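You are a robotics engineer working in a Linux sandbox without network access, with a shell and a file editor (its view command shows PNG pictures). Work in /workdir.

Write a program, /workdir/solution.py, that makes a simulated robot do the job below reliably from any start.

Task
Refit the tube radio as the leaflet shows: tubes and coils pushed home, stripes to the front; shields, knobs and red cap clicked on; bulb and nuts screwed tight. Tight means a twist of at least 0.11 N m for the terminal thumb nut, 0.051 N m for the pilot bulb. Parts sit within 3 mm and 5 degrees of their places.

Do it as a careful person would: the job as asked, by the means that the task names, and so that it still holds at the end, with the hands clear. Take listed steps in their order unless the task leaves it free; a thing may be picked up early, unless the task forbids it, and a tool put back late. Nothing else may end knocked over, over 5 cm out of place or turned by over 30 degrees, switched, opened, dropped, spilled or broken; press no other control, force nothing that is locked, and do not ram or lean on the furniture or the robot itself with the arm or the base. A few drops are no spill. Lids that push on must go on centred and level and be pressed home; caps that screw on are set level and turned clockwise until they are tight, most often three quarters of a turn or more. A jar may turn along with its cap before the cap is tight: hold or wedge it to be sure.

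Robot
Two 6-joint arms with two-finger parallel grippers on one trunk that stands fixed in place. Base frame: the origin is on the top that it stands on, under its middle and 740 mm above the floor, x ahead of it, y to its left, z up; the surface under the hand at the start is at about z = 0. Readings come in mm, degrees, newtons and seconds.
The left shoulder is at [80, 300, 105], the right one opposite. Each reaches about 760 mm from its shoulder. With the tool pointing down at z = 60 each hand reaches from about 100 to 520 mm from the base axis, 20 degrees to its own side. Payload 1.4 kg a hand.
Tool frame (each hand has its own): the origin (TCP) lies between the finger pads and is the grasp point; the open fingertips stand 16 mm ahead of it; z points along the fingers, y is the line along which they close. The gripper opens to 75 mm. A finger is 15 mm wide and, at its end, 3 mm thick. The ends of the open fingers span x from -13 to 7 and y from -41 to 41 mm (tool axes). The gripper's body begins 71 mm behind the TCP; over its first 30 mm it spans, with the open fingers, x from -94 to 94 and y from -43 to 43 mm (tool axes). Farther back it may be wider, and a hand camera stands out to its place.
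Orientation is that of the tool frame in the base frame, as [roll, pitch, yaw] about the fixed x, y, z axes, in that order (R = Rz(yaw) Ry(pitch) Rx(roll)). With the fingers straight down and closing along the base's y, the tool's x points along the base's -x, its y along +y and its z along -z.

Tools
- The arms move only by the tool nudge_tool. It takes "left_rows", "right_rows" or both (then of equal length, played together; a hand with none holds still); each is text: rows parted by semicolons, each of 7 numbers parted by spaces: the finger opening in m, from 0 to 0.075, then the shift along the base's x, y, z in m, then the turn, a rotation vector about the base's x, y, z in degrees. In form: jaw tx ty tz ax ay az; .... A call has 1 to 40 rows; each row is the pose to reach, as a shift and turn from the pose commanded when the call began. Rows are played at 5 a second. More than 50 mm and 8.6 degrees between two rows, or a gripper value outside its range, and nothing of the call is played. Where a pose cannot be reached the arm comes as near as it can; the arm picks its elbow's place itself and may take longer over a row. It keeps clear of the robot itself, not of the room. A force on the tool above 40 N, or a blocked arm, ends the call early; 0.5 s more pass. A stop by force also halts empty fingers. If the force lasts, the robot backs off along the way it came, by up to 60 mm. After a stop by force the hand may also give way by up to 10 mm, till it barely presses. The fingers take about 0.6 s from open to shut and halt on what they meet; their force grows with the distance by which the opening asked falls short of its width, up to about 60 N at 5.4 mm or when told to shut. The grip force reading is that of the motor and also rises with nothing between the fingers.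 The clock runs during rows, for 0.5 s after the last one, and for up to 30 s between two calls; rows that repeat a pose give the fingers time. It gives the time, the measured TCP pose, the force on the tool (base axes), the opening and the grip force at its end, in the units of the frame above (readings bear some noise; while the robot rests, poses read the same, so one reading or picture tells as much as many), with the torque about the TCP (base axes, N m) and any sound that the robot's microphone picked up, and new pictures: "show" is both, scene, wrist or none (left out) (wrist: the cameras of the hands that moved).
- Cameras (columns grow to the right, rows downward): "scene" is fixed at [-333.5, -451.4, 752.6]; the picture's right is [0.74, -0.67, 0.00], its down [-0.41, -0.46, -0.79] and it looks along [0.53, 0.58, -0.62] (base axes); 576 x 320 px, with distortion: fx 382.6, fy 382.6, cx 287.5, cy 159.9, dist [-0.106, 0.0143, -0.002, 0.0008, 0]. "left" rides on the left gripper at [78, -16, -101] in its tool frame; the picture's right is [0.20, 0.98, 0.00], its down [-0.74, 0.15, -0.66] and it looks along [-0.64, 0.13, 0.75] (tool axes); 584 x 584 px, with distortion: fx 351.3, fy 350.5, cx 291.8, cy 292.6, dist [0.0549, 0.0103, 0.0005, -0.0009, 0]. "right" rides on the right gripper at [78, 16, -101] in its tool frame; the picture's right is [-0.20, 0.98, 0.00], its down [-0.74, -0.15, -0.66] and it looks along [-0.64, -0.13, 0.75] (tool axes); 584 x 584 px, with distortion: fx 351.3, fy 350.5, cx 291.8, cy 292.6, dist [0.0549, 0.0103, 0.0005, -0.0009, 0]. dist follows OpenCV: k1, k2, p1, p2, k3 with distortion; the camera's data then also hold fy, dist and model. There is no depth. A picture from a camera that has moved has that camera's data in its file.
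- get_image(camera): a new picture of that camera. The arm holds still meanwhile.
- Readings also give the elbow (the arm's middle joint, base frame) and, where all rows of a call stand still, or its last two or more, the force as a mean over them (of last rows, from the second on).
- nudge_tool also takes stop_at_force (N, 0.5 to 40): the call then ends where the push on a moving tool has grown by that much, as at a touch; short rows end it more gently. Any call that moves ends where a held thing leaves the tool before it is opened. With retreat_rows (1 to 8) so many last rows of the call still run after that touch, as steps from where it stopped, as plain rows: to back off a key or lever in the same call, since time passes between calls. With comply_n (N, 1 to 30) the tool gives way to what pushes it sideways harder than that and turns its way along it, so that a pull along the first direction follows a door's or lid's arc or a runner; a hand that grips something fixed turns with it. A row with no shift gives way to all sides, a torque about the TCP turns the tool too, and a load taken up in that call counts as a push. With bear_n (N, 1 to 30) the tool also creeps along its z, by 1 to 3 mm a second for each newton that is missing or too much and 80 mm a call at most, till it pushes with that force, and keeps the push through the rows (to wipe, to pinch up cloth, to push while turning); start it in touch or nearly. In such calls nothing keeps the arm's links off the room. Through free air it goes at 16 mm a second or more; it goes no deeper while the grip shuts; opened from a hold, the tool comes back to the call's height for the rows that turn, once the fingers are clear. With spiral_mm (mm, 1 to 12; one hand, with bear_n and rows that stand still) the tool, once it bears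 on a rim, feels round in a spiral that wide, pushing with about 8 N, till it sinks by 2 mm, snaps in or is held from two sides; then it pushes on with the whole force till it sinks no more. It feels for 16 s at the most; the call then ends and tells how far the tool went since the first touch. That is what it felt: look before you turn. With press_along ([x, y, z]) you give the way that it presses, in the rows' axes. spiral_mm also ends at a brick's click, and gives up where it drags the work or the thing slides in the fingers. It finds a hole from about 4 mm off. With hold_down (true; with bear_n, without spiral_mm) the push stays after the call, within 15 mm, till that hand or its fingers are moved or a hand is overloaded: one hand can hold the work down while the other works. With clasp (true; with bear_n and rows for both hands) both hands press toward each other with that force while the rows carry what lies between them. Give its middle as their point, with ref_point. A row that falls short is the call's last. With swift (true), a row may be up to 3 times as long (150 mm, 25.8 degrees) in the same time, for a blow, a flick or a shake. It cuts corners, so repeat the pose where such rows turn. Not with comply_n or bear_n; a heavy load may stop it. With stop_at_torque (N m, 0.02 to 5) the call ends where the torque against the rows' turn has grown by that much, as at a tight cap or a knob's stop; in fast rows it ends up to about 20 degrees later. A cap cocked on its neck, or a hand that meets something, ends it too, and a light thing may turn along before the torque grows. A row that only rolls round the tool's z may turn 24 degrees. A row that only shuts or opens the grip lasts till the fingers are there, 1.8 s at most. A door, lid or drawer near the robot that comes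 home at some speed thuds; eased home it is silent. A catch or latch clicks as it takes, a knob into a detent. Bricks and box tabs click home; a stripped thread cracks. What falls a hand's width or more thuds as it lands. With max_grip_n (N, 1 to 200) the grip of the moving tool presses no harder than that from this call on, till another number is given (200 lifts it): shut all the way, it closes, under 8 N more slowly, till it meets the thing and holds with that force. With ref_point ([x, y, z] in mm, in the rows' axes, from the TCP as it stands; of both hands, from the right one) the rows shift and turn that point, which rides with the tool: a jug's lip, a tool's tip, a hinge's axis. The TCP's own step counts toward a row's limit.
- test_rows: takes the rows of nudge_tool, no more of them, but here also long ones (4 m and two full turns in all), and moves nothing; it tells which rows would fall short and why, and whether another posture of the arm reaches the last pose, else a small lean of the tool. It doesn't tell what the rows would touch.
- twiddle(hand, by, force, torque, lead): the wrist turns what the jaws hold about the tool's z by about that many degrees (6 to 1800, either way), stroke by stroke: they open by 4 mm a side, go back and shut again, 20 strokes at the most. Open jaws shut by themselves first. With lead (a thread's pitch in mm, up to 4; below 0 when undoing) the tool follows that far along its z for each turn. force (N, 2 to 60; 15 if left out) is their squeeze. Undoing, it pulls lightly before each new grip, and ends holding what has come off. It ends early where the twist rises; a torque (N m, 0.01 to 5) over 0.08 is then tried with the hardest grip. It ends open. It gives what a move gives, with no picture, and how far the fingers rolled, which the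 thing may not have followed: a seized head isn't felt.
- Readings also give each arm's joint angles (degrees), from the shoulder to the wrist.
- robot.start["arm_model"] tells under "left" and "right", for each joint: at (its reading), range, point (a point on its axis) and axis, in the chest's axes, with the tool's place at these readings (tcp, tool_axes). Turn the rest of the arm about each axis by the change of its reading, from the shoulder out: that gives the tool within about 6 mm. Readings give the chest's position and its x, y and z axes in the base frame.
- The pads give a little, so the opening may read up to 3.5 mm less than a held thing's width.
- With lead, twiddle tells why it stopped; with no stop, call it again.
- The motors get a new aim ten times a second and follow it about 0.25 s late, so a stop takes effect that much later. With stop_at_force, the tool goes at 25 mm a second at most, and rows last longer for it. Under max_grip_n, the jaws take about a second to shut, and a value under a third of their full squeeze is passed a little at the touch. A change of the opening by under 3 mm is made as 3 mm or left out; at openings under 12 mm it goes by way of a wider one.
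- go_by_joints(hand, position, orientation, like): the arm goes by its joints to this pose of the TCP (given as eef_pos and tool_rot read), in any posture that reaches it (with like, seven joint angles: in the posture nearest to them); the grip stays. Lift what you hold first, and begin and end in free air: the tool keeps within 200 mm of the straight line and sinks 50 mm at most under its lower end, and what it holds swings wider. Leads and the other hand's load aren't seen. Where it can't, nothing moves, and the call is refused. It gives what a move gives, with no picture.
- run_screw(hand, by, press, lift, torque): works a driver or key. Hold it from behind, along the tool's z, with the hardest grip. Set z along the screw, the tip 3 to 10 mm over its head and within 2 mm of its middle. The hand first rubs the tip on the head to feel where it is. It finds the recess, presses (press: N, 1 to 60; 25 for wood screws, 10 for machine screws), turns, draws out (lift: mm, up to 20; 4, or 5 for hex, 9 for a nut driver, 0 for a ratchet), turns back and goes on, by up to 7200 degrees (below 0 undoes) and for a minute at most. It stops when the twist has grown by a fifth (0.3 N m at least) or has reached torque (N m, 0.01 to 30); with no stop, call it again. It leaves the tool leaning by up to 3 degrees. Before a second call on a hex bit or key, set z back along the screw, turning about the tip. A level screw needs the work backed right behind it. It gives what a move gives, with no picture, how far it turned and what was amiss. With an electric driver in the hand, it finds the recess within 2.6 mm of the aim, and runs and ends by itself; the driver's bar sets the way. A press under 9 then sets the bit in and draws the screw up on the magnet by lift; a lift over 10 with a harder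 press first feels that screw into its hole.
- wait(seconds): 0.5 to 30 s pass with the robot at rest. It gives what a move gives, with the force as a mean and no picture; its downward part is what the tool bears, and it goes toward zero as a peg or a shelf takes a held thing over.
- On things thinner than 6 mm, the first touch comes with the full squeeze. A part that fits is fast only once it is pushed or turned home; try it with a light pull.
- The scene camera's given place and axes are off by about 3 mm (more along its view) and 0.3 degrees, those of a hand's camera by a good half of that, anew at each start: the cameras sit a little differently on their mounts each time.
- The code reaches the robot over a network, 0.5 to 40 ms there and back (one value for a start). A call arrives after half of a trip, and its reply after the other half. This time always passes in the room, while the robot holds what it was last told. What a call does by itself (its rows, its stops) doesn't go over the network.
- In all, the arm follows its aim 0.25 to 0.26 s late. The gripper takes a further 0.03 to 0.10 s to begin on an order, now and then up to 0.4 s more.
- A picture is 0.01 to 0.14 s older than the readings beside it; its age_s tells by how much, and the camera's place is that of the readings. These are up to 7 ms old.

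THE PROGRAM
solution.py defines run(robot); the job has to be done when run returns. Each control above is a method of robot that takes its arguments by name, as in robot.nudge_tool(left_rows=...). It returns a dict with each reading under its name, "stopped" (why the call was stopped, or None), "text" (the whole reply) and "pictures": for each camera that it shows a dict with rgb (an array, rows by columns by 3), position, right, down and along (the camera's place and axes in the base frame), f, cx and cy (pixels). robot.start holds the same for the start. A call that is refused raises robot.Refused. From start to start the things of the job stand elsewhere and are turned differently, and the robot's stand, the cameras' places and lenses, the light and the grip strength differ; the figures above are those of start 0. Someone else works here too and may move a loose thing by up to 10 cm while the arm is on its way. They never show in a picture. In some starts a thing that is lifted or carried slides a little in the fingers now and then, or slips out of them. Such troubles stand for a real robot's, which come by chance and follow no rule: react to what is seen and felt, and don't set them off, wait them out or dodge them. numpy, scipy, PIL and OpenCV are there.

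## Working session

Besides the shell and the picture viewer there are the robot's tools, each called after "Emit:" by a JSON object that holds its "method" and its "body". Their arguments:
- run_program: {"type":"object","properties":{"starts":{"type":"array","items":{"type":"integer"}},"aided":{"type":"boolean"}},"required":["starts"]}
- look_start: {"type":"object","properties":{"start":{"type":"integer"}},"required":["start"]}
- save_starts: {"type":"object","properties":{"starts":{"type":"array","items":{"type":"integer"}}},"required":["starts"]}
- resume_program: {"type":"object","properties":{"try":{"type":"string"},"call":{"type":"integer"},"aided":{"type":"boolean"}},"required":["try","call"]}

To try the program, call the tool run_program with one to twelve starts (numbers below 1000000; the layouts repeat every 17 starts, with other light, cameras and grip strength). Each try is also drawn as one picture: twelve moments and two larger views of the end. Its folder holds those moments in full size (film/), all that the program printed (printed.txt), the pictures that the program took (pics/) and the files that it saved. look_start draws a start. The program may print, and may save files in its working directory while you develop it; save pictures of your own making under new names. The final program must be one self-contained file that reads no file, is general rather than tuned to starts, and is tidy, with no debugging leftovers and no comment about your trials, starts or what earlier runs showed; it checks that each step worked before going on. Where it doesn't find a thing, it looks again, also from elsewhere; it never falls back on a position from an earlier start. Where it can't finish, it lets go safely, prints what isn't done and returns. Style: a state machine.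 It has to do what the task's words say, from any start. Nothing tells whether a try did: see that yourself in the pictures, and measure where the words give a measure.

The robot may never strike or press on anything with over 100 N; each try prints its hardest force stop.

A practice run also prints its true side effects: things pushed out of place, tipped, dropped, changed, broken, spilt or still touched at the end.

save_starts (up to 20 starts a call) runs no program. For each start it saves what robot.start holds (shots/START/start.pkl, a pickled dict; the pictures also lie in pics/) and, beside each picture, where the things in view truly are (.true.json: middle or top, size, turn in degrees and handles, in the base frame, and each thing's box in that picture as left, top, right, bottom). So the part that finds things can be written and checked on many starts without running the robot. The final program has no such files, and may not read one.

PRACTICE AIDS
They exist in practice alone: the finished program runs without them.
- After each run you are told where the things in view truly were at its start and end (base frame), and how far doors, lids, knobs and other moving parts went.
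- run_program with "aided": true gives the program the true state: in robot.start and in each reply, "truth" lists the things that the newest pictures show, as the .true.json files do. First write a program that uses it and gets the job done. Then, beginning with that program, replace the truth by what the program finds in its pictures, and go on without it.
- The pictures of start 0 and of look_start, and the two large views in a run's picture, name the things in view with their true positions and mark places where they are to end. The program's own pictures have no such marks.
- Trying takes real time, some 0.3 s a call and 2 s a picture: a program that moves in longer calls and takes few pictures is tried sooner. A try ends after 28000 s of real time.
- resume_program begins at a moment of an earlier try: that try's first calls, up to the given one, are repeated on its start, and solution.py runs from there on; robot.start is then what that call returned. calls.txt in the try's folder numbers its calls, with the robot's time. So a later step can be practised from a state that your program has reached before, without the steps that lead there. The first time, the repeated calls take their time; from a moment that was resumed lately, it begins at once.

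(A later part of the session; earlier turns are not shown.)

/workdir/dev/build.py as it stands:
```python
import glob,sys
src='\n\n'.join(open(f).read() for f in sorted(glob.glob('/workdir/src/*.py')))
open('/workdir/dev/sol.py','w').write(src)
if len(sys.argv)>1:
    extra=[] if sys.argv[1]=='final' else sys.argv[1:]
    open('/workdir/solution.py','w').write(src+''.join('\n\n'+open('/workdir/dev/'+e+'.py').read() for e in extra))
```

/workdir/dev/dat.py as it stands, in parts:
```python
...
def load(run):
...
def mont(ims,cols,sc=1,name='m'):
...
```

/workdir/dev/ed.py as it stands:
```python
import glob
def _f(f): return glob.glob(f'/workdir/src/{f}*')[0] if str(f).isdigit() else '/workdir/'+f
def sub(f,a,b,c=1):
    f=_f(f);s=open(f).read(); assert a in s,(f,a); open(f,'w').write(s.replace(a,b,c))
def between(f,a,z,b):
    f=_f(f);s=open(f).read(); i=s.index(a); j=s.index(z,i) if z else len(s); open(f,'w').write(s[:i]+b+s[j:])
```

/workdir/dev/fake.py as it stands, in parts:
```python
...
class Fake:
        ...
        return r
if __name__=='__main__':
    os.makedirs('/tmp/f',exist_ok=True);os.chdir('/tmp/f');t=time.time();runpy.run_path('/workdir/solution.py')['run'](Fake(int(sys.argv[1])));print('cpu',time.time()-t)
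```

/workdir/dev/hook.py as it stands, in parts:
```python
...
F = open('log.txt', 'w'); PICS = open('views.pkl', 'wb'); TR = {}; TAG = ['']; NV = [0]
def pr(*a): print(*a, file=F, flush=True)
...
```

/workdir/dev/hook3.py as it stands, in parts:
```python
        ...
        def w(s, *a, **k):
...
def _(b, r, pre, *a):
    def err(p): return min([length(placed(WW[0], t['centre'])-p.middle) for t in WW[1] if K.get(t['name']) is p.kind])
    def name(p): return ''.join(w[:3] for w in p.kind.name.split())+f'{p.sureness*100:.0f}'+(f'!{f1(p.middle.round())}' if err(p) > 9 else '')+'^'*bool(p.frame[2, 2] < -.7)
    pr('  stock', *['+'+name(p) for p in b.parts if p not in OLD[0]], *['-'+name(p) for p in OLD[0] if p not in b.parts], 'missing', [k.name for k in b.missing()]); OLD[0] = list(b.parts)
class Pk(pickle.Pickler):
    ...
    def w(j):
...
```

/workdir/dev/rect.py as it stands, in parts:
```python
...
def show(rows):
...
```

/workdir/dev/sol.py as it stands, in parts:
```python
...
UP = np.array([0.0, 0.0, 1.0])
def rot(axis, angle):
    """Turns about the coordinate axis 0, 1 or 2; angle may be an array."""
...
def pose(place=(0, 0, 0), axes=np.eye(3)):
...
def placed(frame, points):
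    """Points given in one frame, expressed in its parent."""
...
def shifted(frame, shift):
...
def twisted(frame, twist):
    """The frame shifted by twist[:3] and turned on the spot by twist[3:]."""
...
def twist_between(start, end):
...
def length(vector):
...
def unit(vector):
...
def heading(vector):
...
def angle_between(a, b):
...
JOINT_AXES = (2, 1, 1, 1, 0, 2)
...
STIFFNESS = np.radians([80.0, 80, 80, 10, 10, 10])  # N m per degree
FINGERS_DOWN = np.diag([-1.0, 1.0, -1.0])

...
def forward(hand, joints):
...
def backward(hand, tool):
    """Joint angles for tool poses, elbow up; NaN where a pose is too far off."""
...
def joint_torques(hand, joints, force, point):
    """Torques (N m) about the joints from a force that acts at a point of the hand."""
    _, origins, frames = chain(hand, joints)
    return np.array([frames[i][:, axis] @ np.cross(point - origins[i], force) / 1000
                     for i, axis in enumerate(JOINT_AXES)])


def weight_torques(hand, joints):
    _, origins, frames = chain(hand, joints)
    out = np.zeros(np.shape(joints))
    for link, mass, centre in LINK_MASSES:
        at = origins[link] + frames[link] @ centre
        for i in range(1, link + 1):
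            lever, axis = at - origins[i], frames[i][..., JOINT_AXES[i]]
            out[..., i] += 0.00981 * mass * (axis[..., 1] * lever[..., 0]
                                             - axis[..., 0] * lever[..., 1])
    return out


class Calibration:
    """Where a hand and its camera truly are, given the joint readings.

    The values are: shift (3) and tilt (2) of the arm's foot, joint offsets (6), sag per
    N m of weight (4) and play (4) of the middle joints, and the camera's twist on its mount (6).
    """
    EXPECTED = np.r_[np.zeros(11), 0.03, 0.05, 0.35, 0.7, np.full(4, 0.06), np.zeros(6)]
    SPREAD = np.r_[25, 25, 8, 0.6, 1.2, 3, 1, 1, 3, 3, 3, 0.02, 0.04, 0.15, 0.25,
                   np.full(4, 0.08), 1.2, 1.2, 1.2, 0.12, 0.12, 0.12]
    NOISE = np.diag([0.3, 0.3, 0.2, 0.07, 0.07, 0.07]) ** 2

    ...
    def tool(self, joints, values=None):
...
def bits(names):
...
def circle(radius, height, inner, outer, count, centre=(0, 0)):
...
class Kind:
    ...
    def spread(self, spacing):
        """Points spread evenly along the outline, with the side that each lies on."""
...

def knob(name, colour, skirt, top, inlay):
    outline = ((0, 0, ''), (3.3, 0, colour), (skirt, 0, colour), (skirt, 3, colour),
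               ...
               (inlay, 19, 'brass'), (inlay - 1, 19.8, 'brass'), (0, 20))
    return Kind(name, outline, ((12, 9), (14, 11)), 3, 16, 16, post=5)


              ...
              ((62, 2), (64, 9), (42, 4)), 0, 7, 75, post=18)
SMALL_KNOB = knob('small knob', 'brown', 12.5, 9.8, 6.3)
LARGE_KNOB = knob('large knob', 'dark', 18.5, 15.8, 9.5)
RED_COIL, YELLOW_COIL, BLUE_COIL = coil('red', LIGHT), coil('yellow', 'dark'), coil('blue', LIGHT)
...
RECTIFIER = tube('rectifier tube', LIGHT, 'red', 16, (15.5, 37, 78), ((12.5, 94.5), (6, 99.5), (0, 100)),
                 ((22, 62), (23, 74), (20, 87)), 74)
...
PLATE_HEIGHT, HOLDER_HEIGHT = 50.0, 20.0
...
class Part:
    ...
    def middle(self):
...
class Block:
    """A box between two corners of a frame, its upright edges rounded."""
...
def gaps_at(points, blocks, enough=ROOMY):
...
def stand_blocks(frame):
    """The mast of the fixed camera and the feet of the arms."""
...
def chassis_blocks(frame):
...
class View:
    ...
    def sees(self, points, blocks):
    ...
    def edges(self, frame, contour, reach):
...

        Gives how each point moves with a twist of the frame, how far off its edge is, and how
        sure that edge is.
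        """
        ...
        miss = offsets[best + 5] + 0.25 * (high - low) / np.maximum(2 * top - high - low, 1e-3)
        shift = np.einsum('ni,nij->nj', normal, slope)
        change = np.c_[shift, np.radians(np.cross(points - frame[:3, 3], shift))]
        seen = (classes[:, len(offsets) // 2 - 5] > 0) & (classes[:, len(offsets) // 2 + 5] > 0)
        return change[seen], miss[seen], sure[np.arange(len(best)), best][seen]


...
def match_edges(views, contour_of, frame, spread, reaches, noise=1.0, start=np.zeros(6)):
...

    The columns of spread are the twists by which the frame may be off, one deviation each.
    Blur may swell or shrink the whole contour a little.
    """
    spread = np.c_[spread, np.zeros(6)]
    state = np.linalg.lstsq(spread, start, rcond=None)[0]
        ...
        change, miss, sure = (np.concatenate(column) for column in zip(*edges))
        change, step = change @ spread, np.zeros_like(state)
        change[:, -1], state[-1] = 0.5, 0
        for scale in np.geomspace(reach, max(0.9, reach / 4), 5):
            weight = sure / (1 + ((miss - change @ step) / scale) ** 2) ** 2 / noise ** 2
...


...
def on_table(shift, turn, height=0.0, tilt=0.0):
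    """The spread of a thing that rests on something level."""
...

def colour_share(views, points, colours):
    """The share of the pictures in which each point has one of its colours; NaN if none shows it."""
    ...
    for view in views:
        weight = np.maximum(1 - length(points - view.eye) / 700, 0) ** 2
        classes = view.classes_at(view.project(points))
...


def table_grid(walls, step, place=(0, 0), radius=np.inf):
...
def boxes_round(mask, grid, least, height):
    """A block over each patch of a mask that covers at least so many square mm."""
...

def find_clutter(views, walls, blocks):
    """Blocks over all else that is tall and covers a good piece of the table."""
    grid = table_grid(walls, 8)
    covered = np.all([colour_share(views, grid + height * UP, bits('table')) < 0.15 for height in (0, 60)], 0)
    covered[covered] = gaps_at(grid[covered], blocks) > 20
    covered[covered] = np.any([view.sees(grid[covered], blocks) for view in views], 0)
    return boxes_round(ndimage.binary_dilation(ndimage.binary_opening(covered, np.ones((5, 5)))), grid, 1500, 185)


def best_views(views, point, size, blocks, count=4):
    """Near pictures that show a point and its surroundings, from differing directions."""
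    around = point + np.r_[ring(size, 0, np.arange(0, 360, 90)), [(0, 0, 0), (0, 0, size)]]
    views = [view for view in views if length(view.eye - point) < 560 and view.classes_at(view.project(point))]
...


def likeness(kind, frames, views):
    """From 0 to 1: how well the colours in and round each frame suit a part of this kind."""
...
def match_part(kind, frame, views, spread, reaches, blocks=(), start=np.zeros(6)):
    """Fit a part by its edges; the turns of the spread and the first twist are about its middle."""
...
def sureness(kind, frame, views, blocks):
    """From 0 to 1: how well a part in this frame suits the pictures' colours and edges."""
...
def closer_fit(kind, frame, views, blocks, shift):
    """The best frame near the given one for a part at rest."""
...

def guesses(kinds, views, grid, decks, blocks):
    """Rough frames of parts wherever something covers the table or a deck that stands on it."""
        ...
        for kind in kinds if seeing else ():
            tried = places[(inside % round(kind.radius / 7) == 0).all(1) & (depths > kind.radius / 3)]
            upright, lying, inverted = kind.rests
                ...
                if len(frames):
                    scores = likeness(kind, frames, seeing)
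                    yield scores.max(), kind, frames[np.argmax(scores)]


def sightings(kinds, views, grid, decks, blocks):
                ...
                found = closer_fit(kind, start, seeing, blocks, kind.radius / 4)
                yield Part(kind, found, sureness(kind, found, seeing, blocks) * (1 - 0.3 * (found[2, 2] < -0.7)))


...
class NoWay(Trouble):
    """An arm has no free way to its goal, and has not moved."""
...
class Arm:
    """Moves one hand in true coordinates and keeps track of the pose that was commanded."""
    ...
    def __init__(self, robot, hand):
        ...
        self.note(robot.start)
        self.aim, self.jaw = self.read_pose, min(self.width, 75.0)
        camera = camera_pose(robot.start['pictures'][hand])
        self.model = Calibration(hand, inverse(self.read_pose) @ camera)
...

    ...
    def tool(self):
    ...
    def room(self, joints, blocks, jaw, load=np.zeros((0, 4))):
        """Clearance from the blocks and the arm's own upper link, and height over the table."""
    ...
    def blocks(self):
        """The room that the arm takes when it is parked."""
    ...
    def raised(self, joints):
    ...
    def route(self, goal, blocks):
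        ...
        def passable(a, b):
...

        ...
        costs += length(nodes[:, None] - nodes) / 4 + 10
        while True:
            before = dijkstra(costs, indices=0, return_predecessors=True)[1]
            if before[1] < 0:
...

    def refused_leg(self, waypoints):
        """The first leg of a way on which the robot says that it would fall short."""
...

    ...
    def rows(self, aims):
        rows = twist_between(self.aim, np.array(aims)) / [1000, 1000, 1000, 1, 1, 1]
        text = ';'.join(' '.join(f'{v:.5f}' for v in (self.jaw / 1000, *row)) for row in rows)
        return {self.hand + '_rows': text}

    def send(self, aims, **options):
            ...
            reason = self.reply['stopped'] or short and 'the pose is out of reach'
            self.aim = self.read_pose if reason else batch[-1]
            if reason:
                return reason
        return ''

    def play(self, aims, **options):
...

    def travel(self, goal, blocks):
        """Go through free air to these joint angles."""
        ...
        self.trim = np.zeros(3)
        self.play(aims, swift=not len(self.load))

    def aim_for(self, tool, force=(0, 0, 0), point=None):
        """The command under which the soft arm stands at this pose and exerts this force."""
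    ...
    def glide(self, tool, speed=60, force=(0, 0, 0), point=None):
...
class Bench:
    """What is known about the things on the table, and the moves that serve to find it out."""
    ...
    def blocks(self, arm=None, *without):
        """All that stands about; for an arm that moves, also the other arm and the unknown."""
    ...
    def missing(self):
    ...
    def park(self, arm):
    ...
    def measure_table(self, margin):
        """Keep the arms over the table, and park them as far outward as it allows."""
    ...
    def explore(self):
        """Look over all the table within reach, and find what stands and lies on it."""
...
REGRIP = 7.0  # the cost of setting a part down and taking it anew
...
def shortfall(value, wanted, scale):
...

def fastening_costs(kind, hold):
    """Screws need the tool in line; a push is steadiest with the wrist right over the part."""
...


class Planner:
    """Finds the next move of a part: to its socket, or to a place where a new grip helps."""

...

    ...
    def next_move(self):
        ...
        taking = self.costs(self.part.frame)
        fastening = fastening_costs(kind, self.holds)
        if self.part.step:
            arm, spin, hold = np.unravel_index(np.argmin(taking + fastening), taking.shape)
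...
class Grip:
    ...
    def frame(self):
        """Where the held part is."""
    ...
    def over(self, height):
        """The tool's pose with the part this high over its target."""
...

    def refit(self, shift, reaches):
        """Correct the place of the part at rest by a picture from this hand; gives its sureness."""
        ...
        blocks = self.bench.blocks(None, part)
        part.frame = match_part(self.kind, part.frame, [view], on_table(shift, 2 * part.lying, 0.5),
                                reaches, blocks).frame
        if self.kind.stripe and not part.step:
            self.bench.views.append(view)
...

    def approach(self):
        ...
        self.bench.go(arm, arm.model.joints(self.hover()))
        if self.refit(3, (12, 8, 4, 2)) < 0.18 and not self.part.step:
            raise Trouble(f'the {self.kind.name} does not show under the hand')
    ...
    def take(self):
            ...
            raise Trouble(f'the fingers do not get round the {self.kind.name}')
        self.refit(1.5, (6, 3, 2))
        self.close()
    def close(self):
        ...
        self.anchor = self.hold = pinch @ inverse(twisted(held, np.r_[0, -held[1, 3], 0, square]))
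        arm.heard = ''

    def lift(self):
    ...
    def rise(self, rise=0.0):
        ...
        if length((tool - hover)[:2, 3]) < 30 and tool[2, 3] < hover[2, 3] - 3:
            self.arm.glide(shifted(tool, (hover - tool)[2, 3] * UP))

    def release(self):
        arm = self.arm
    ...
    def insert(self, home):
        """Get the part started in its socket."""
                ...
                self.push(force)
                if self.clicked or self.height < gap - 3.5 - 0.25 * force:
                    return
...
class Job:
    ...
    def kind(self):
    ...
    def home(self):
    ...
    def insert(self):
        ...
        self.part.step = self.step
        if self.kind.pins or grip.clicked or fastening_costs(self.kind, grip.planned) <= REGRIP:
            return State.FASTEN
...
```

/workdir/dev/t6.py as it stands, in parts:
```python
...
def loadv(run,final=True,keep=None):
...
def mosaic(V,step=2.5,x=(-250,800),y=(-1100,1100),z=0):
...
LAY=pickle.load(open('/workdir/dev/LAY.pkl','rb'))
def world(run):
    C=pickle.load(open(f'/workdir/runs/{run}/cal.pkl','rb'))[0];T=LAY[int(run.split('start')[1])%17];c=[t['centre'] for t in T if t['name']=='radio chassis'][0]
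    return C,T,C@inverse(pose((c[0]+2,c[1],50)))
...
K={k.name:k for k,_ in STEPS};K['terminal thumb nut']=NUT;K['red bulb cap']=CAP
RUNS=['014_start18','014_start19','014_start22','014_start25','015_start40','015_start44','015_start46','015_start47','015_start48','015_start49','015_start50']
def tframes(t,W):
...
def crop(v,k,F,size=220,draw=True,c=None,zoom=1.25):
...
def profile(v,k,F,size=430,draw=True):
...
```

```bash
cd /workdir/dev && export OMP_NUM_THREADS=1 OPENBLAS_NUM_THREADS=1 && cat > q5.py <<'E'
from t6 import *
O=pickle.load(open('../runs/019_start19/tr.pkl','rb'));seen=Counter()
for J,t in O:
    k=re.sub(r'[-\d.]+','#',t)[:90]
    if not seen[k]: print(t[:600],'\n')
    seen[k]+=1
print(seen.values())
E
python q5.py; cat > ex15.py <<'E'
def run(robot):
    b = Bench(robot); L, R = b.arms; out, _ = pickle.load(open('/workdir/dev/R.pkl', 'rb'))
    Arm.refused_leg = lambda s, w: None
    for arm in b.arms: arm.travel(arm.joints - (0, 14, 4, 0, 0, 0), b.blocks(arm)); b.park(arm)
    data = []; rng = np.random.default_rng(0)
    for sw in (0, -20, -60):
        R.parked = R.raised([sw, 0, 0, 0, 0, 0]); b.park(R); j0 = backward('left', L.aim)
        for h, a, c in (out[0], out[1], out[2], out[7]):
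            j = a if a[0] < c[0] else c
            pr(sw, j, robot.test_rows(**L.rows(forward('left', np.linspace(j0, j, 41)[1:])))['text'][:330])
        n = 0
        while n < 70:
            j = rng.uniform([-100, -30, -50, -100, -60, -114], [-30, 70, 70, -5, 60, 114]); J = np.linspace(j0, j, 41)[1:]
            r, h = L.room(J, stand_blocks(pose()), 75)
            if h.min() < 5 or r.min() < 8: continue
            data.append((R.parked, J, robot.test_rows(**L.rows(forward('left', J)))['text'])); n += 1
    pickle.dump(data, open('tr.pkl', 'wb'))
E
python build.py hook ex15
```

```text
left hand would fall short: row 17, 18, 19, 20, 21, 22, 23, 24, 25, 26, 27, 28, 29, 30, 31, 32, 33, 34, 35, 36, 37, 38, 39, 40 (row 17: the arm would meet the robot's body; short by 4.0 mm and 1.0 degrees; no clear posture reaches the last pose from here) 

left hand would fall short: row 39, 40 (row 39: the arm would meet the robot's body; short by 5.0 mm and 2.0 degrees; no clear posture reaches the last pose from here; it does with the tool turned by [-12.0, 2.0, -8.0] degrees about the base axes) 

left hand would fall short: row 36, 37, 38, 39, 40 (row 36: the arm would meet the robot's body; short by 6.0 mm and 3.0 degrees; no clear posture reaches the last pose from here; it does with the tool turned by [12.0, 9.0, -2.0] degrees about the base axes) 

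left hand would fall short: row 38, 39, 40 (row 38: the arm would meet the robot's body; short by 3.0 mm and 3.0 degrees; no clear posture reaches the last pose from here; it does with the tool turned by [-1.0, 15.0, -3.0] degrees about the base axes) 

every row is in reach 

left hand would fall short: row 29, 30, 31, 32, 33, 34, 35, 36, 37, 38, 39, 40 (row 29: the arm would meet the robot's body; short by 4.0 mm and 2.0 degrees; no clear posture reaches the last pose from here) 

left hand would fall short: row 33, 34, 35, 36, 37, 38, 39, 40 (row 33: the arm would meet the other arm; short by 6.0 mm and 1.0 degrees; no clear posture reaches the last pose from here) 

left hand would fall short: row 31, 32, 33, 34, 35, 36, 37, 38, 39, 40 (row 31: the arm would meet the robot's body; short by 17.0 mm and 2.0 degrees; no clear posture reaches the last pose from here; it does with the tool turned by [-18.0, -24.0, 5.0] degrees about the base axes) 

left hand would fall short: row 34, 35, 36, 37, 38, 39, 40 (row 34: the arm would meet the robot's body; short by 5.0 mm and 2.0 degrees; no clear posture reaches the last pose from here) 

left hand would fall short: row 35, 36, 37, 38, 39, 40 (row 35: the arm would meet the other arm; short by 17.0 mm and 1.0 degrees; no clear posture reaches the last pose from here; it does with the tool turned by [-3.0, 15.0, 1.0] degrees about the base axes) 

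left hand would fall short: row 24, 25, 26, 27, 28, 29, 30, 31, 32, 33, 34, 35, 36, 37, 38, 39, 40 (row 24: the arm would meet the robot's body; short by 16.0 mm and 3.0 degrees; no clear posture reaches the last pose from here; it does with the tool turned by [1.0, -11.0, -10.0] degrees about the base axes) 

left hand would fall short: row 37, 38, 39, 40 (row 37: the arm would meet the robot's body; short by 5.0 mm and 2.0 degrees; no clear posture reaches the last pose from here; it does with the tool turned by [-7.0, 7.0, 12.0] degrees about the base axes) 

left hand would fall short: row 34, 35, 36, 37, 38, 39, 40 (row 34: the arm would meet the other arm; short by 8.0 mm and 2.0 degrees; no clear posture reaches the last pose from here) 

left hand would fall short: row 32, 33, 34, 35, 36, 37, 38, 39, 40 (row 32: joint 6 at its end (1 is at the shoulder); short by 4.0 mm and 68.0 degrees; no clear posture reaches the last pose from here) 

left hand would fall short: row 23, 24, 25, 26, 27, 28, 29, 30, 31, 32, 33, 34, 35, 36, 37, 38, 39, 40 (row 23: the arm would meet the robot's body; short by 5.0 mm and 2.0 degrees; no clear posture reaches the last pose from here) 

left hand would fall short: row 30, 31, 32, 33, 34, 35, 36, 37, 38, 39, 40 (row 30: the arm would meet the other arm; short by 29.0 mm and 5.0 degrees; no clear posture reaches the last pose from here) 

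left hand would fall short: row 27, 28, 29, 30, 31, 32, 33, 34, 35, 36, 37, 38, 39, 40 (row 27: the arm would meet the robot's body; short by 4.0 mm and 1.0 degrees; no clear posture reaches the last pose from here; it does with the tool turned by [-11.0, -2.0, 28.0] degrees about the base axes) 

left hand would fall short: row 38, 39, 40 (row 38: the arm would meet the other arm; short by 11.0 mm and 2.0 degrees; no clear posture reaches the last pose from here; it does with the tool turned by [-27.0, 2.0, -13.0] degrees about the base axes) 

left hand would fall short: row 35, 36, 37, 38, 39, 40 (row 35: the arm would meet the robot's body; short by 8.0 mm and 2.0 degrees; no clear posture reaches the last pose from here) 

left hand would fall short: row 32, 33, 34, 35, 36, 37, 38, 39, 40 (row 32: the arm would meet the robot's body; short by 6.0 mm and 1.0 degrees; no clear posture reaches the last pose from here; it does with the tool turned by [-12.0, 8.0, -3.0] degrees about the base axes) 

left hand would fall short: row 26, 27, 28, 29, 30, 31, 32, 33, 34, 35, 36, 37, 38, 39, 40 (row 26: the arm would meet the robot's body; short by 10.0 mm and 2.0 degrees; no clear posture reaches the last pose from here) 

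left hand would fall short: row 22, 23, 24, 25, 26, 27, 28, 29, 30, 31, 32, 33, 34, 35, 36, 37, 38, 39, 40 (row 22: the arm would meet the robot's body; short by 5.0 mm and 1.0 degrees; no clear posture reaches the last pose from here) 

left hand would fall short: row 36, 37, 38, 39, 40 (row 36: the arm would meet the other arm; short by 20.0 mm and 2.0 degrees; no clear posture reaches the last pose from here) 

left hand would fall short: row 36, 37, 38, 39, 40 (row 36: joint 6 at its end (1 is at the shoulder); short by 6.0 mm and 115.0 degrees; no clear posture reaches the last pose from here; it does with the tool turned by [-3.0, 14.0, -6.0] degrees about the base axes) 

left hand would fall short: row 33, 34, 35, 36, 37, 38, 39, 40 (row 33: the arm would meet the robot's body; short by 23.0 mm and 5.0 degrees; no clear posture reaches the last pose from here; it does with the tool turned by [10.0, 27.0, -6.0] degrees about the base axes) 

left hand would fall short: row 28, 29, 30, 31, 32, 33, 34, 35, 36, 37, 38, 39, 40 (row 28: the arm would meet the robot's body; short by 6.0 mm and 1.0 degrees; no clear posture reaches the last pose from here; it does with the tool turned by [16.0, 25.0, 4.0] degrees about the base axes) 

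left hand would fall short: row 36 (row 36: the arm would meet the robot's body; short by 14.0 mm and 263.0 degrees; another posture of the arm reaches the last pose) 

left hand would fall short: row 25, 26, 27, 28, 29, 30, 31, 32, 33, 34, 35, 36, 37, 38, 39, 40 (row 25: the arm would meet the robot's body; short by 6.0 mm and 1.0 degrees; another posture of the arm reaches the last pose) 

left hand would fall short: row 34, 35, 36, 37, 38, 39, 40 (row 34: joint 6 at its end (1 is at the shoulder); short by 6.0 mm and 121.0 degrees; no clear posture reaches the last pose from here; it does with the tool turned by [12.0, 25.0, 11.0] degrees about the base axes) 

left hand would fall short: row 32, 33, 34, 35, 36, 37, 38, 39, 40 (row 32: the arm would meet the other arm; short by 10.0 mm and 1.0 degrees; no clear posture reaches the last pose from here) 

left hand would fall short: row 33, 34, 35, 36, 37, 38, 39, 40 (row 33: joint 6 at its end (1 is at the shoulder); short by 9.0 mm and 158.0 degrees; another posture of the arm reaches the last pose) 

left hand would fall short: row 40 (row 40: the arm would meet the other arm; short by 11.0 mm and 2.0 degrees; no clear posture reaches the last pose from here; it does with the tool turned by [-14.0, 5.0, -2.0] degrees about the base axes) 

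dict_values([24, 12, 10, 11, 89, 9, 2, 5, 6, 1, 7, 7, 3, 1, 2, 6, 8, 1, 7, 5, 5, 3, 1, 1, 11, 8, 7, 4, 1, 1, 1, 1])
```

Emit:
{"method": "run_program", "body": {"starts": [22], "aided": true}}

```text
start 22: the program ran to its end; ended at 16 s after 228 calls; force stops 0; side effects: none; picture: runs/022_start22/film.png
truly, at the start (base frame, mm): terminal thumb nut middle [469.0, 424.0, 7.0], turned -109.0 degrees; terminal thumb nut middle [460.0, 318.0, 7.0], turned 124.0 degrees; red bulb cap middle [155.0, -35.0, 14.0], turned -33.0 degrees; small knob middle [420.0, -255.0, 10.0], turned -84.0 degrees; large knob middle [114.0, -108.0, 10.0], turned 9.0 degrees; small knob middle [254.0, -236.0, 10.0], turned -92.0 degrees; red coil middle [436.0, -40.0, 41.0], turned -75.0 degrees; yellow coil middle [451.0, -98.0, 41.0], turned -75.0 degrees; slim tube middle [299.0, 601.0, 50.0], turned -58.0 degrees; slim tube middle [336.0, 541.0, 50.0], turned -58.0 degrees; tube shield middle [485.0, 185.0, 20.0], turned -85.0 degrees; tube shield middle [284.0, -130.0, 20.0], turned 83.0 degrees; power tube middle [341.0, 667.0, 62.0], turned -58.0 degrees; power tube middle [414.0, 548.0, 62.0], turned -58.0 degrees; rectifier tube middle [377.0, 608.0, 63.0], turned -58.0 degrees; radio chassis middle [325.0, 260.0, 53.0], turned -90.0 degrees
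truly, at the end (base frame, mm): terminal thumb nut middle [469.0, 424.0, 7.0], turned -109.0 degrees; terminal thumb nut middle [460.0, 318.0, 7.0], turned 124.0 degrees; small knob middle [420.0, -255.0, 10.0], turned -84.0 degrees; large knob middle [114.0, -108.0, 10.0], turned 9.0 degrees; small knob middle [254.0, -236.0, 10.0], turned -92.0 degrees; blue coil middle [421.0, 18.0, 41.0], turned -75.0 degrees; slim tube middle [299.0, 601.0, 50.0], turned -58.0 degrees; slim tube middle [336.0, 541.0, 50.0], turned -58.0 degrees; tube shield middle [485.0, 185.0, 20.0], turned -85.0 degrees; tube shield middle [284.0, -130.0, 20.0], turned 83.0 degrees; power tube middle [341.0, 667.0, 62.0], turned -58.0 degrees; power tube middle [414.0, 548.0, 62.0], turned -58.0 degrees; rectifier tube middle [377.0, 608.0, 63.0], turned -58.0 degrees; radio chassis middle [325.0, 260.0, 53.0], turned -90.0 degrees; leaflet middle [619.0, 280.0, 133.0], turned -90.0 degrees; tube holder middle [348.0, 589.0, 10.0], turned -58.0 degrees
```

```bash
cd /workdir; cat runs/022_start22/log.txt
```

```text
0 [-62.1 -14.5  15.8  -6.5  30.5 -49.4] every row is in reach
0 [-54.9 -12.2  32.8 -61.8  -5.6 -28.8] every row is in reach
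0 [-74.7  42.5 -29.7 -21.1 -14.1 -66.2] every row is in reach
0 [-75.2  45.3 -36.  -16.5 -12.2 -65.7] every row is in reach
-20 [-62.1 -14.5  15.8  -6.5  30.5 -49.4] every row is in reach
-20 [-54.9 -12.2  32.8 -61.8  -5.6 -28.8] every row is in reach
-20 [-74.7  42.5 -29.7 -21.1 -14.1 -66.2] every row is in reach
-20 [-75.2  45.3 -36.  -16.5 -12.2 -65.7] every row is in reach
-60 [-62.1 -14.5  15.8  -6.5  30.5 -49.4] every row is in reach
-60 [-54.9 -12.2  32.8 -61.8  -5.6 -28.8] every row is in reach
-60 [-74.7  42.5 -29.7 -21.1 -14.1 -66.2] every row is in reach
-60 [-75.2  45.3 -36.  -16.5 -12.2 -65.7] every row is in reach
```

```bash
cd /workdir/dev && export OMP_NUM_THREADS=1 OPENBLAS_NUM_THREADS=1 && cat > q6.py <<'E'
from t6 import *
print({t['name']:t['size'] for t in LAY[5] if t['name'] in K})
run='021_start22';C,T,W=world(run);ims=[]
for v in loadv(run,False,lambda i,d:i in (128,130,157,158,160,161)):
    k=LARGE_KNOB if v.number<140 else SMALL_KNOB;tool=v.model.tool(v.joints)
    t=min([t for t in v.truth if K.get(t['name']) is k],key=lambda t:length(placed(W,t['centre'])-tool[:3,3]));F=tframes(t,W)[0];print(t)
    ims.append(profile(v,k,F,400)[:,:520]);ims[-1]=np.pad(ims[-1],((0,0),(0,520-ims[-1].shape[1]),(0,0)))
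mont(ims,3)
E
python q6.py
```

```text
{'terminal thumb nut': [22.0, 22.0, 14.0], 'red bulb cap': [27.0, 27.0, 39.0], 'small knob': [25.0, 25.0, 20.0], 'large knob': [37.0, 37.0, 20.0], 'blue coil': [36.0, 36.0, 70.0], 'slim tube': [28.0, 28.0, 88.0], 'tube shield': [40.0, 40.0, 82.0], 'power tube': [41.0, 40.0, 111.0], 'rectifier tube': [47.0, 46.0, 114.0], 'red coil': [36.0, 36.0, 70.0], 'yellow coil': [36.0, 36.0, 70.0], 'pilot bulb': [15.0, 15.0, 30.0]}
{'name': 'large knob', 'centre': [114.0, -108.0, 10.0], 'size': [37.0, 37.0, 20.0], 'yaw': 9.0, 'tilt': 0, 'foot_top_z': [0.0, 20.0]}
{'name': 'large knob', 'centre': [260.0, 237.0, 92.0], 'size': [37.0, 37.0, 20.0], 'yaw': 8.0, 'tilt': 0, 'foot_top_z': [82.0, 102.0]}
{'name': 'small knob', 'centre': [420.0, -255.0, 10.0], 'size': [25.0, 25.0, 20.0], 'yaw': -84.0, 'tilt': 0, 'foot_top_z': [0.0, 20.0]}
{'name': 'small knob', 'centre': [420.0, -255.0, 10.0], 'size': [25.0, 25.0, 20.0], 'yaw': -84.0, 'tilt': 0, 'foot_top_z': [0.0, 20.0]}
{'name': 'small knob', 'centre': [261.0, 300.0, 99.0], 'size': [25.0, 25.0, 20.0], 'yaw': -33.0, 'tilt': 1, 'foot_top_z': [89.0, 110.0]}
{'name': 'small knob', 'centre': [260.0, 300.0, 92.0], 'size': [25.0, 25.0, 20.0], 'yaw': -33.0, 'tilt': 0, 'foot_top_z': [82.0, 102.0]}
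```

View /workdir/pics/m.png

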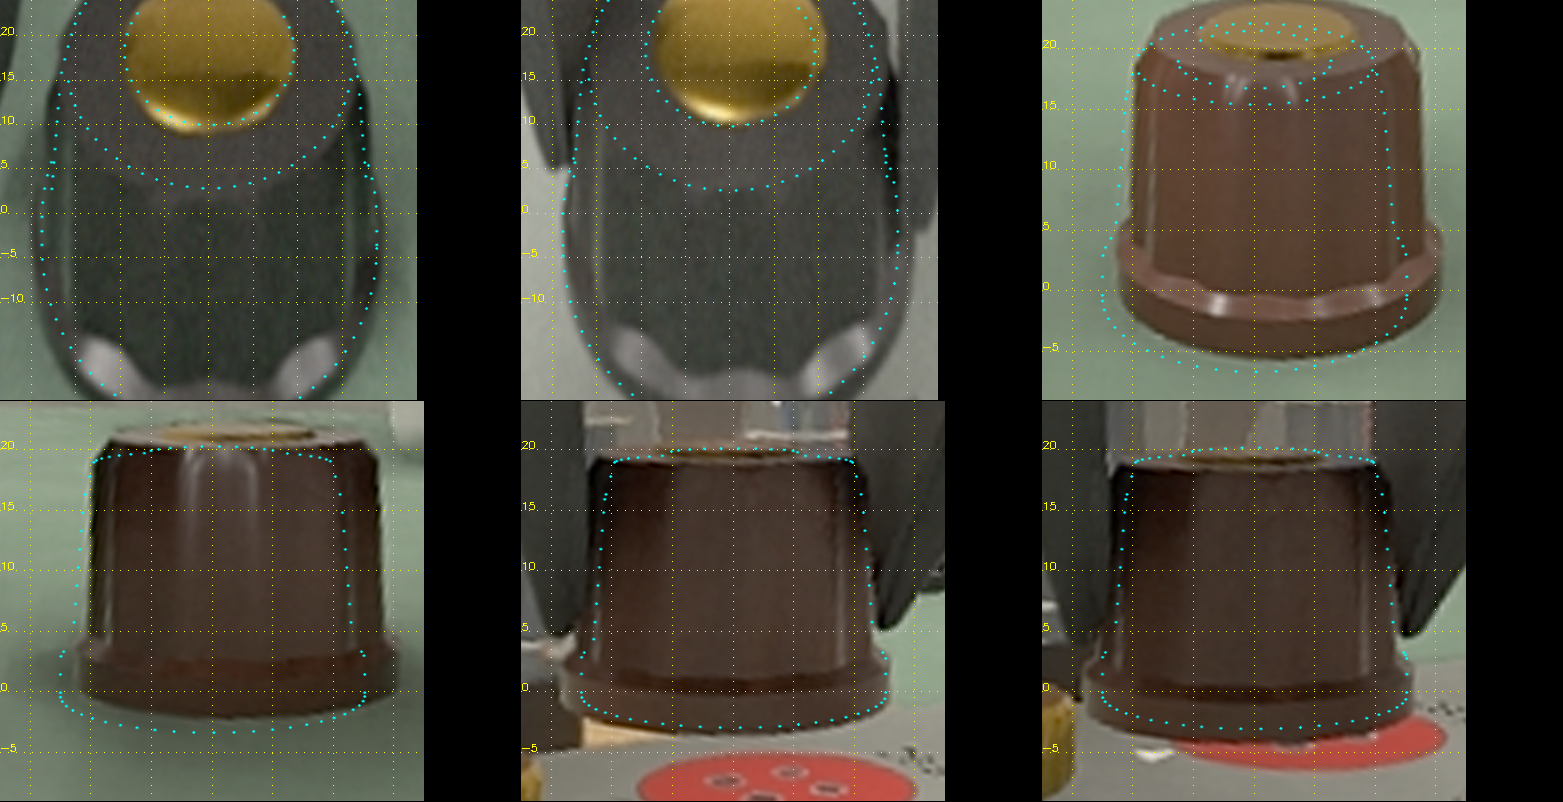

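```bash
cd /workdir/dev && export OMP_NUM_THREADS=1 OPENBLAS_NUM_THREADS=1 && cat > /tmp/e.py <<'E'
import sys; sys.path.insert(0,'/workdir/dev')
from ed import *
between(30,"def knob(","    return Kind(name, outline, ((12",'''def knob(name, colour, skirt, inlay):
    outline = ((0, 0, ''), (3.3, 0, colour), (skirt, 0, colour), (skirt, 2.5, colour),
               (skirt - 1, 3.5, colour), (skirt - 1.7, 18, colour), (skirt - 2.5, 19.4, colour + ' wood grey'),
               (inlay, 19.4, 'brass'), (inlay - 0.5, 20, 'brass'), (0, 20.1))
''')
sub(30,"'brown', 12.5, 9.8, 6.3","'brown', 13.3, 6.3")
sub(30,"'dark', 18.5, 15.8, 9.5","'dark', 19.3, 9.7")
sub(40,'''        Gives how each point moves with a twist of the frame, how far off its edge is, and how
        sure that edge is.''','''        Gives how each point moves with a twist of the frame and with the contour's growth, how
        far off its edge is, and how sure that edge is.''')
sub(40,"""        shift = np.einsum('ni,nij->nj', normal, slope)
        change = np.c_[shift, np.radians(np.cross(points - frame[:3, 3], shift))]
""","""        shift, lever = np.einsum('ni,nij->nj', normal, slope), points - frame[:3, 3]
        change = np.c_[shift, np.radians(np.cross(lever, shift)), np.sum(lever * shift, 1)]
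""")
sub(40,"    Blur may swell or shrink the whole contour a little.","    The contour's size may be a little off too, and blur may swell it.")
sub(40,"spread = np.c_[spread, np.zeros(6)]","spread = np.c_[spread, np.zeros((6, 2))]")
sub(40,"""        change, step = change @ spread, np.zeros_like(state)
        change[:, -1], state[-1] = 0.5, 0
""","""        change = np.c_[change[:, :6] @ spread[:, :-2], 0.012 * change[:, 6], np.full(len(miss), 0.5)]
        step, state[-2:] = np.zeros_like(state), 0
""")
sub(60,"""        text = ';'.join(""","""        for before, turn in zip(rows[:, 3:], rows[1:, 3:]):
            turn -= 360 * unit(turn) * (length(turn - before) > 180)
        text = ';'.join(""")
between(60,"        while True:\n            before = dijkstra","    def refused_leg",'''        refusals = 0
        while refusals < 6:
            before = dijkstra(costs, indices=0, return_predecessors=True)[1]
            if before[1] < 0:
                break
            way = [1]
            while way[0]:
                way.insert(0, before[way[0]])
            blocked = next((leg for leg in zip(way, way[1:]) if not passable(*leg)), None)
            if blocked is None:
                leg = self.refused_leg(nodes[way])
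                if leg is None:
                    return nodes[way[1:]]
                blocked, refusals = (way[leg], way[leg + 1]), refusals + 1
            costs[blocked] = np.inf
        raise NoWay('there is no free way for the arm')

''')
sub(60,"""            self.aim = self.read_pose if reason else batch[-1]
            if reason:
                return reason
""","""            self.aim = batch[-1]
            if reason:
                self.aim, self.aim_weight = self.read_pose, 0
                return reason
""")
sub(60,"        self.aim, self.jaw = self.read_pose, min(self.width, 75.0)\n","        self.aim, self.aim_weight, self.jaw = self.read_pose, 10, min(self.width, 75.0)\n")
sub(60,"    def travel(self",'''    def hang_free(self):
        """A stop leaves the commanded pose in doubt; readings in free air tell it again."""
        self.aim_weight += 1
        self.aim = twisted(self.aim, twist_between(self.aim, self.read_pose) / self.aim_weight)

    def travel(self''')
sub(60,"        self.play(aims, swift=not len(self.load))\n","        self.play(aims, swift=not len(self.load))\n        self.hang_free()\n")
sub(80,"            self.arm.glide(shifted(tool, (hover - tool)[2, 3] * UP))\n","            self.arm.glide(shifted(tool, (hover - tool)[2, 3] * UP))\n            self.arm.hang_free()\n")
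between(20,"    return np.array([frames[i][:, axis] @ np.cross","def weight_torques",'''    return np.stack([np.sum(frames[i][..., axis] * np.cross(point - origins[i], force), -1) / 1000
                     for i, axis in enumerate(JOINT_AXES)], -1)


def flex(hand, tool, point):
    """How far, in mm per N, the readings overrun a point of the hand that pushes down."""
    levers = joint_torques(hand, backward(hand, tool), UP, point)
    return 1000 * levers[..., 1:5] ** 2 @ np.radians(SAG)


''')
sub(20,"FINGERS_DOWN = ","SAG = (0.03, 0.05, 0.35, 0.7)  # degrees per N m that the middle joints' readings miss\nFINGERS_DOWN = ")
sub(20,"np.r_[np.zeros(11), 0.03, 0.05, 0.35, 0.7, ","np.r_[np.zeros(11), SAG, ")
between(70,"def fastening_costs","class Planner",'''def fastening_costs(arm, kind, home, hold):
    """Screws need the tool in line; a push needs a stiff posture, and a stripe must show."""
    if kind.twist:
        return np.where(angle_between(hold[..., :3, 2], -UP) < 5, 0, np.inf)
    lever = length((hold @ (-44, 0, -200, 1))[..., :2])
    costs = (lever / 70) ** 2 + (np.nan_to_num(flex(arm.hand, home @ hold, home[:3, 3])) / 0.2) ** 2
    blind = np.abs(heading(-hold @ (78, 0, -101, 1)))
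    return costs + bool(kind.stripe) * shortfall(-blind, -25, 14)


''')
sub(70,"        fastening = fastening_costs(kind, self.holds)\n","        fastening = np.array([fastening_costs(arm, kind, self.home, self.holds) for arm in self.bench.arms])\n")
sub(90,"fastening_costs(self.kind, grip.planned) <= REGRIP","fastening_costs(grip.arm, self.kind, self.goal, grip.planned) <= REGRIP")
sub(80,"self.height < gap - 3.5 - 0.25 * force:","self.height < gap - 3.5 - give * force:")
sub(80,"        arm.heard = ''\n        for reach","        arm.heard, give = '', 0.05 + 1.2 * flex(arm.hand, self.over(gap), home[:3, 3])\n        for reach")
sub(80,"""        part.frame = match_part(self.kind, part.frame, [view], on_table(shift, 2 * part.lying, 0.5),
                                reaches, blocks).frame
""","        part.frame = match_part(self.kind, part.frame, [view], spread, reaches, blocks).frame\n")
sub(80,"def refit(self, shift, reaches)","def refit(self, spread, reaches)")
sub(80,"self.refit(3, (12","self.refit(on_table(3, 2 * self.part.lying), (12")
sub(80,"self.refit(1.5, (6","self.refit(on_table(1.5, 2 * self.part.lying, 0.5), (6")
E
python /tmp/e.py && python build.py && cat > off.py <<'E'
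from t6 import *
import fake,sol
def bench_of(run,keep=None):
    n=int(run.split('start')[1]);b=Bench(fake.Fake(0));C,M,_=pickle.load(open(f'/workdir/runs/{run}/cal.pkl','rb'));b.chassis=C
    b.views=loadv(run,True,keep or (lambda i,d:d['tag'] in ('sweep','plate','survey')))
    for a in b.arms: a.model.values,a.model.covariance=M[a.hand]
    leaflet = C @ pose((178, 0, -PLATE_HEIGHT), rot(1, 20));b.fixtures=[*chassis_blocks(C),Block(leaflet, (0, -340, 0), (100, 340, 300))]
    b.look_at=lambda *a,**k:None;b.measure_table(25)
    return b
def names(b,T,W):
    def err(p): return min([(length(placed(F,p.kind.middle)-p.middle)+angle_between(F[:3,2],p.frame[:3,2])/3) for x in T if K.get(x['name']) is p.kind for F in tframes(x,W)])
    return ' '.join(''.join(w[:2] for w in p.kind.name.split())+f'{p.sureness*100:.0f}'+(f'!{err(p):.0f}{p.middle.round()}'.replace(' ','') if err(p)>9 else '') for p in b.parts if err(p)>9 or p.sureness<.5)
def box(im,b,col,Y0,st=3.5):
    P=placed(b.frame,np.array([[1,1,-1],[1,-1,-1],[-1,-1,-1],[-1,1,-1]])*b.half);cv2.polylines(im,[np.int32(np.c_[(Y0-P[:,1])/st,(800-P[:,0])/st]*16)],True,col,1,cv2.LINE_AA,4)
if __name__=='__main__':
    ims=[]
    for run in [(RUNS+['021_start22'])[int(i)] if i.isdigit() else i for i in sys.argv[2:]]:
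        C,T,W=world(run);b=bench_of(run);t=time.time();b.explore();print(run,round(time.time()-t),(b.stand-W)[:2,3],b.fixtures[-1].half[1],[k.name for k in b.missing()],names(b,T,W),flush=True)
        Y0=C[1,3]+740;m=mosaic(b.views,3.5,(-80,800),(Y0-1480,Y0))
        for x in b.blocks(None,*b.parts): box(m,x,(255,0,255) if x in b.clutter else (255,255,0),Y0)
        for p in b.parts: cv2.circle(m,(int((Y0-p.middle[1])/3.5),int((800-p.middle[0])/3.5)),7,(0,255,255),1)
        ims.append(m)
    mont(ims,3,name=sys.argv[1])
E
cat > q7.py <<'E'
from off import *
ims=[]
for run in ('021_start22',RUNS[0],RUNS[8]):
    C,T,W=world(run);b=bench_of(run);k=RECTIFIER;F=[tframes(t,W)[0] for t in T if t['name']==k.name][0];B=b.blocks();S=best_views(b.views,placed(F,k.middle),k.radius,B);F2=closer_fit(k,F,S,B,5)
    print(run,(F2-F)[:3,3],[(v.number,round(sureness(k,F2,[v],B),2),round(likeness(k,F2[None],[v])[0],2)) for v in S]);ims+=[crop(v,k,F2,260) for v in S]
mont(ims,6)
print([ (t['name'],t['size']) for T in LAY[:6] for t in T if t['name'] not in K and 'holder' not in t['name'] and 'chassis' not in t['name']])
E
python q7.py
```

```text
021_start22 [ 0.7 -0.   0. ] [(39, np.float64(0.54), np.float64(0.71)), (47, np.float64(0.68), np.float64(0.88)), (46, np.float64(0.59), np.float64(0.93)), (23, np.float64(0.54), np.float64(0.48))]
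014_start18 [ 0.1 -0.4  0. ] [(0, np.float64(0.59), np.float64(0.86)), (11, np.float64(0.36), np.float64(0.3)), (7, np.float64(0.52), np.float64(0.55)), (1, np.float64(0.57), np.float64(0.89))]
015_start48 [-1.  -1.1  0. ] [(0, np.float64(0.75), np.float64(0.91)), (20, np.float64(0.4), np.float64(0.31)), (13, np.float64(0.36), np.float64(0.35)), (7, np.float64(0.52), np.float64(0.45))]Traceback (most recent call last):
  File "/workdir/dev/q7.py", line 7, in <module>
    print([ (t['name'],t['size']) for T in LAY[:6] for t in T if t['name'] not in K and 'holder' not in t['name'] and 'chassis' not in t['name']])
                                           ~~~^^^^
KeyError: slice(None, 6, None)
```

View /workdir/pics/m.png

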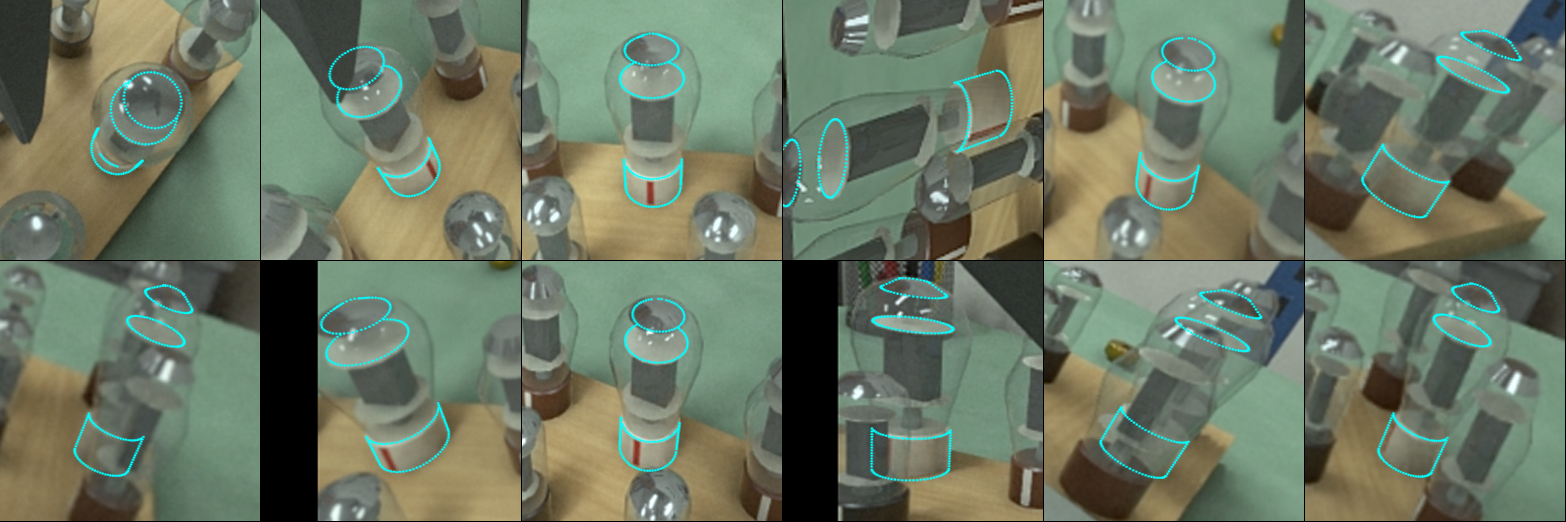

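```bash
cd /workdir/dev && export OMP_NUM_THREADS=1 OPENBLAS_NUM_THREADS=1 && cat > /tmp/e.py <<'E'
import sys; sys.path.insert(0,'/workdir/dev')
from ed import *
between(44,"def find_clutter","def best_views",'''def find_clutter(views, walls, blocks):
    """Blocks over all else that is tall and covers a good piece of the table."""
    grid = table_grid(walls, 8)
    low, high = (colour_share(views, grid + height * UP, bits('table'), 1000) < 0.3 for height in (0, 60))
    low[low] = gaps_at(grid[low], blocks) > 20
    tall = low & high
    tall[tall] = np.any([view.sees(grid[tall], blocks) for view in views], 0)
    tall = ndimage.binary_dilation(ndimage.binary_opening(tall, np.ones((5, 5))), iterations=6, mask=low)
    return boxes_round(ndimage.binary_dilation(tall, iterations=2), grid, 1500, 185)


''')
sub(44,"def colour_share(views, points, colours):","def colour_share(views, points, colours, far=700):")
sub(44,"length(points - view.eye) / 700, 0)","length(points - view.eye) / far, 0)")
sub(44,"(inside % round(kind.radius / 7) == 0)","(inside % (1 + (kind.radius > 10)) == 0)")
sub(44,"                    scores = likeness(kind, frames, seeing)\n","                    scores = likeness(kind, frames, seeing) * usualness(kind, frames)\n")
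sub(44," * (1 - 0.3 * (found[2, 2] < -0.7)))"," * usualness(kind, found))")
sub(44,"def guesses(",'''def usualness(kind, frames):
    """Parts are seldom upside down, and tubes seldom lie."""
    return np.where(frames[..., 2, 2] < (0.7 if kind.glass else -0.7), 0.7, 1)


def guesses(''')
E
python /tmp/e.py && python build.py && (python off.py m 0 1 2 3 4 11 > /tmp/a.txt 2>&1 & python off.py m2 5 6 7 8 9 10 > /tmp/b.txt 2>&1; wait; cat /tmp/a.txt /tmp/b.txt)
```

```text
014_start18 16 [0.4 0.2] 213.0 [] potu46 tush42!60[115.118.20.] tush40
014_start19 15 [-0.5 -0.3] 213.0 [] potu42 pibu44!497[680.-46.8.]
014_start22 14 [-0.8 -0.3] 213.0 ['tube shield'] potu38 sltu49!146[425.665.44.]
014_start25 15 [1.  1.7] 213.0 [] potu49 tush48 sltu41!380[620.700.14.]
015_start40 12 [ 6.1 -2.2] 213.0 ['tube shield'] tush46
021_start22 17 [-0.4  0.2] 213.0 [] tush48 pibu51!405[693.73.8.]
015_start44 14 [2.3 3.3] 213.0 [] smkn48
015_start46 14 [0.9 1.9] 213.0 [] tush46 tush45
015_start47 14 [ 2.2 -3. ] 213.0 [] retu48 tush42 smkn53!957[640.572.12.] sltu45!520[686.558.44.]
015_start48 14 [0.5 1.2] 213.0 [] potu50 tush49 tush46
015_start49 18 [-0.7  0.5] 340.0 ['red cap'] tush49!61[256.-257.20.] potu47 tush42
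015_start50 15 [4.2 8.4] 213.0 [] tush51!60[203.24.20.] tush44 lakn62!1152[372.898.18.] lakn41!1007[358.752.18.]
```

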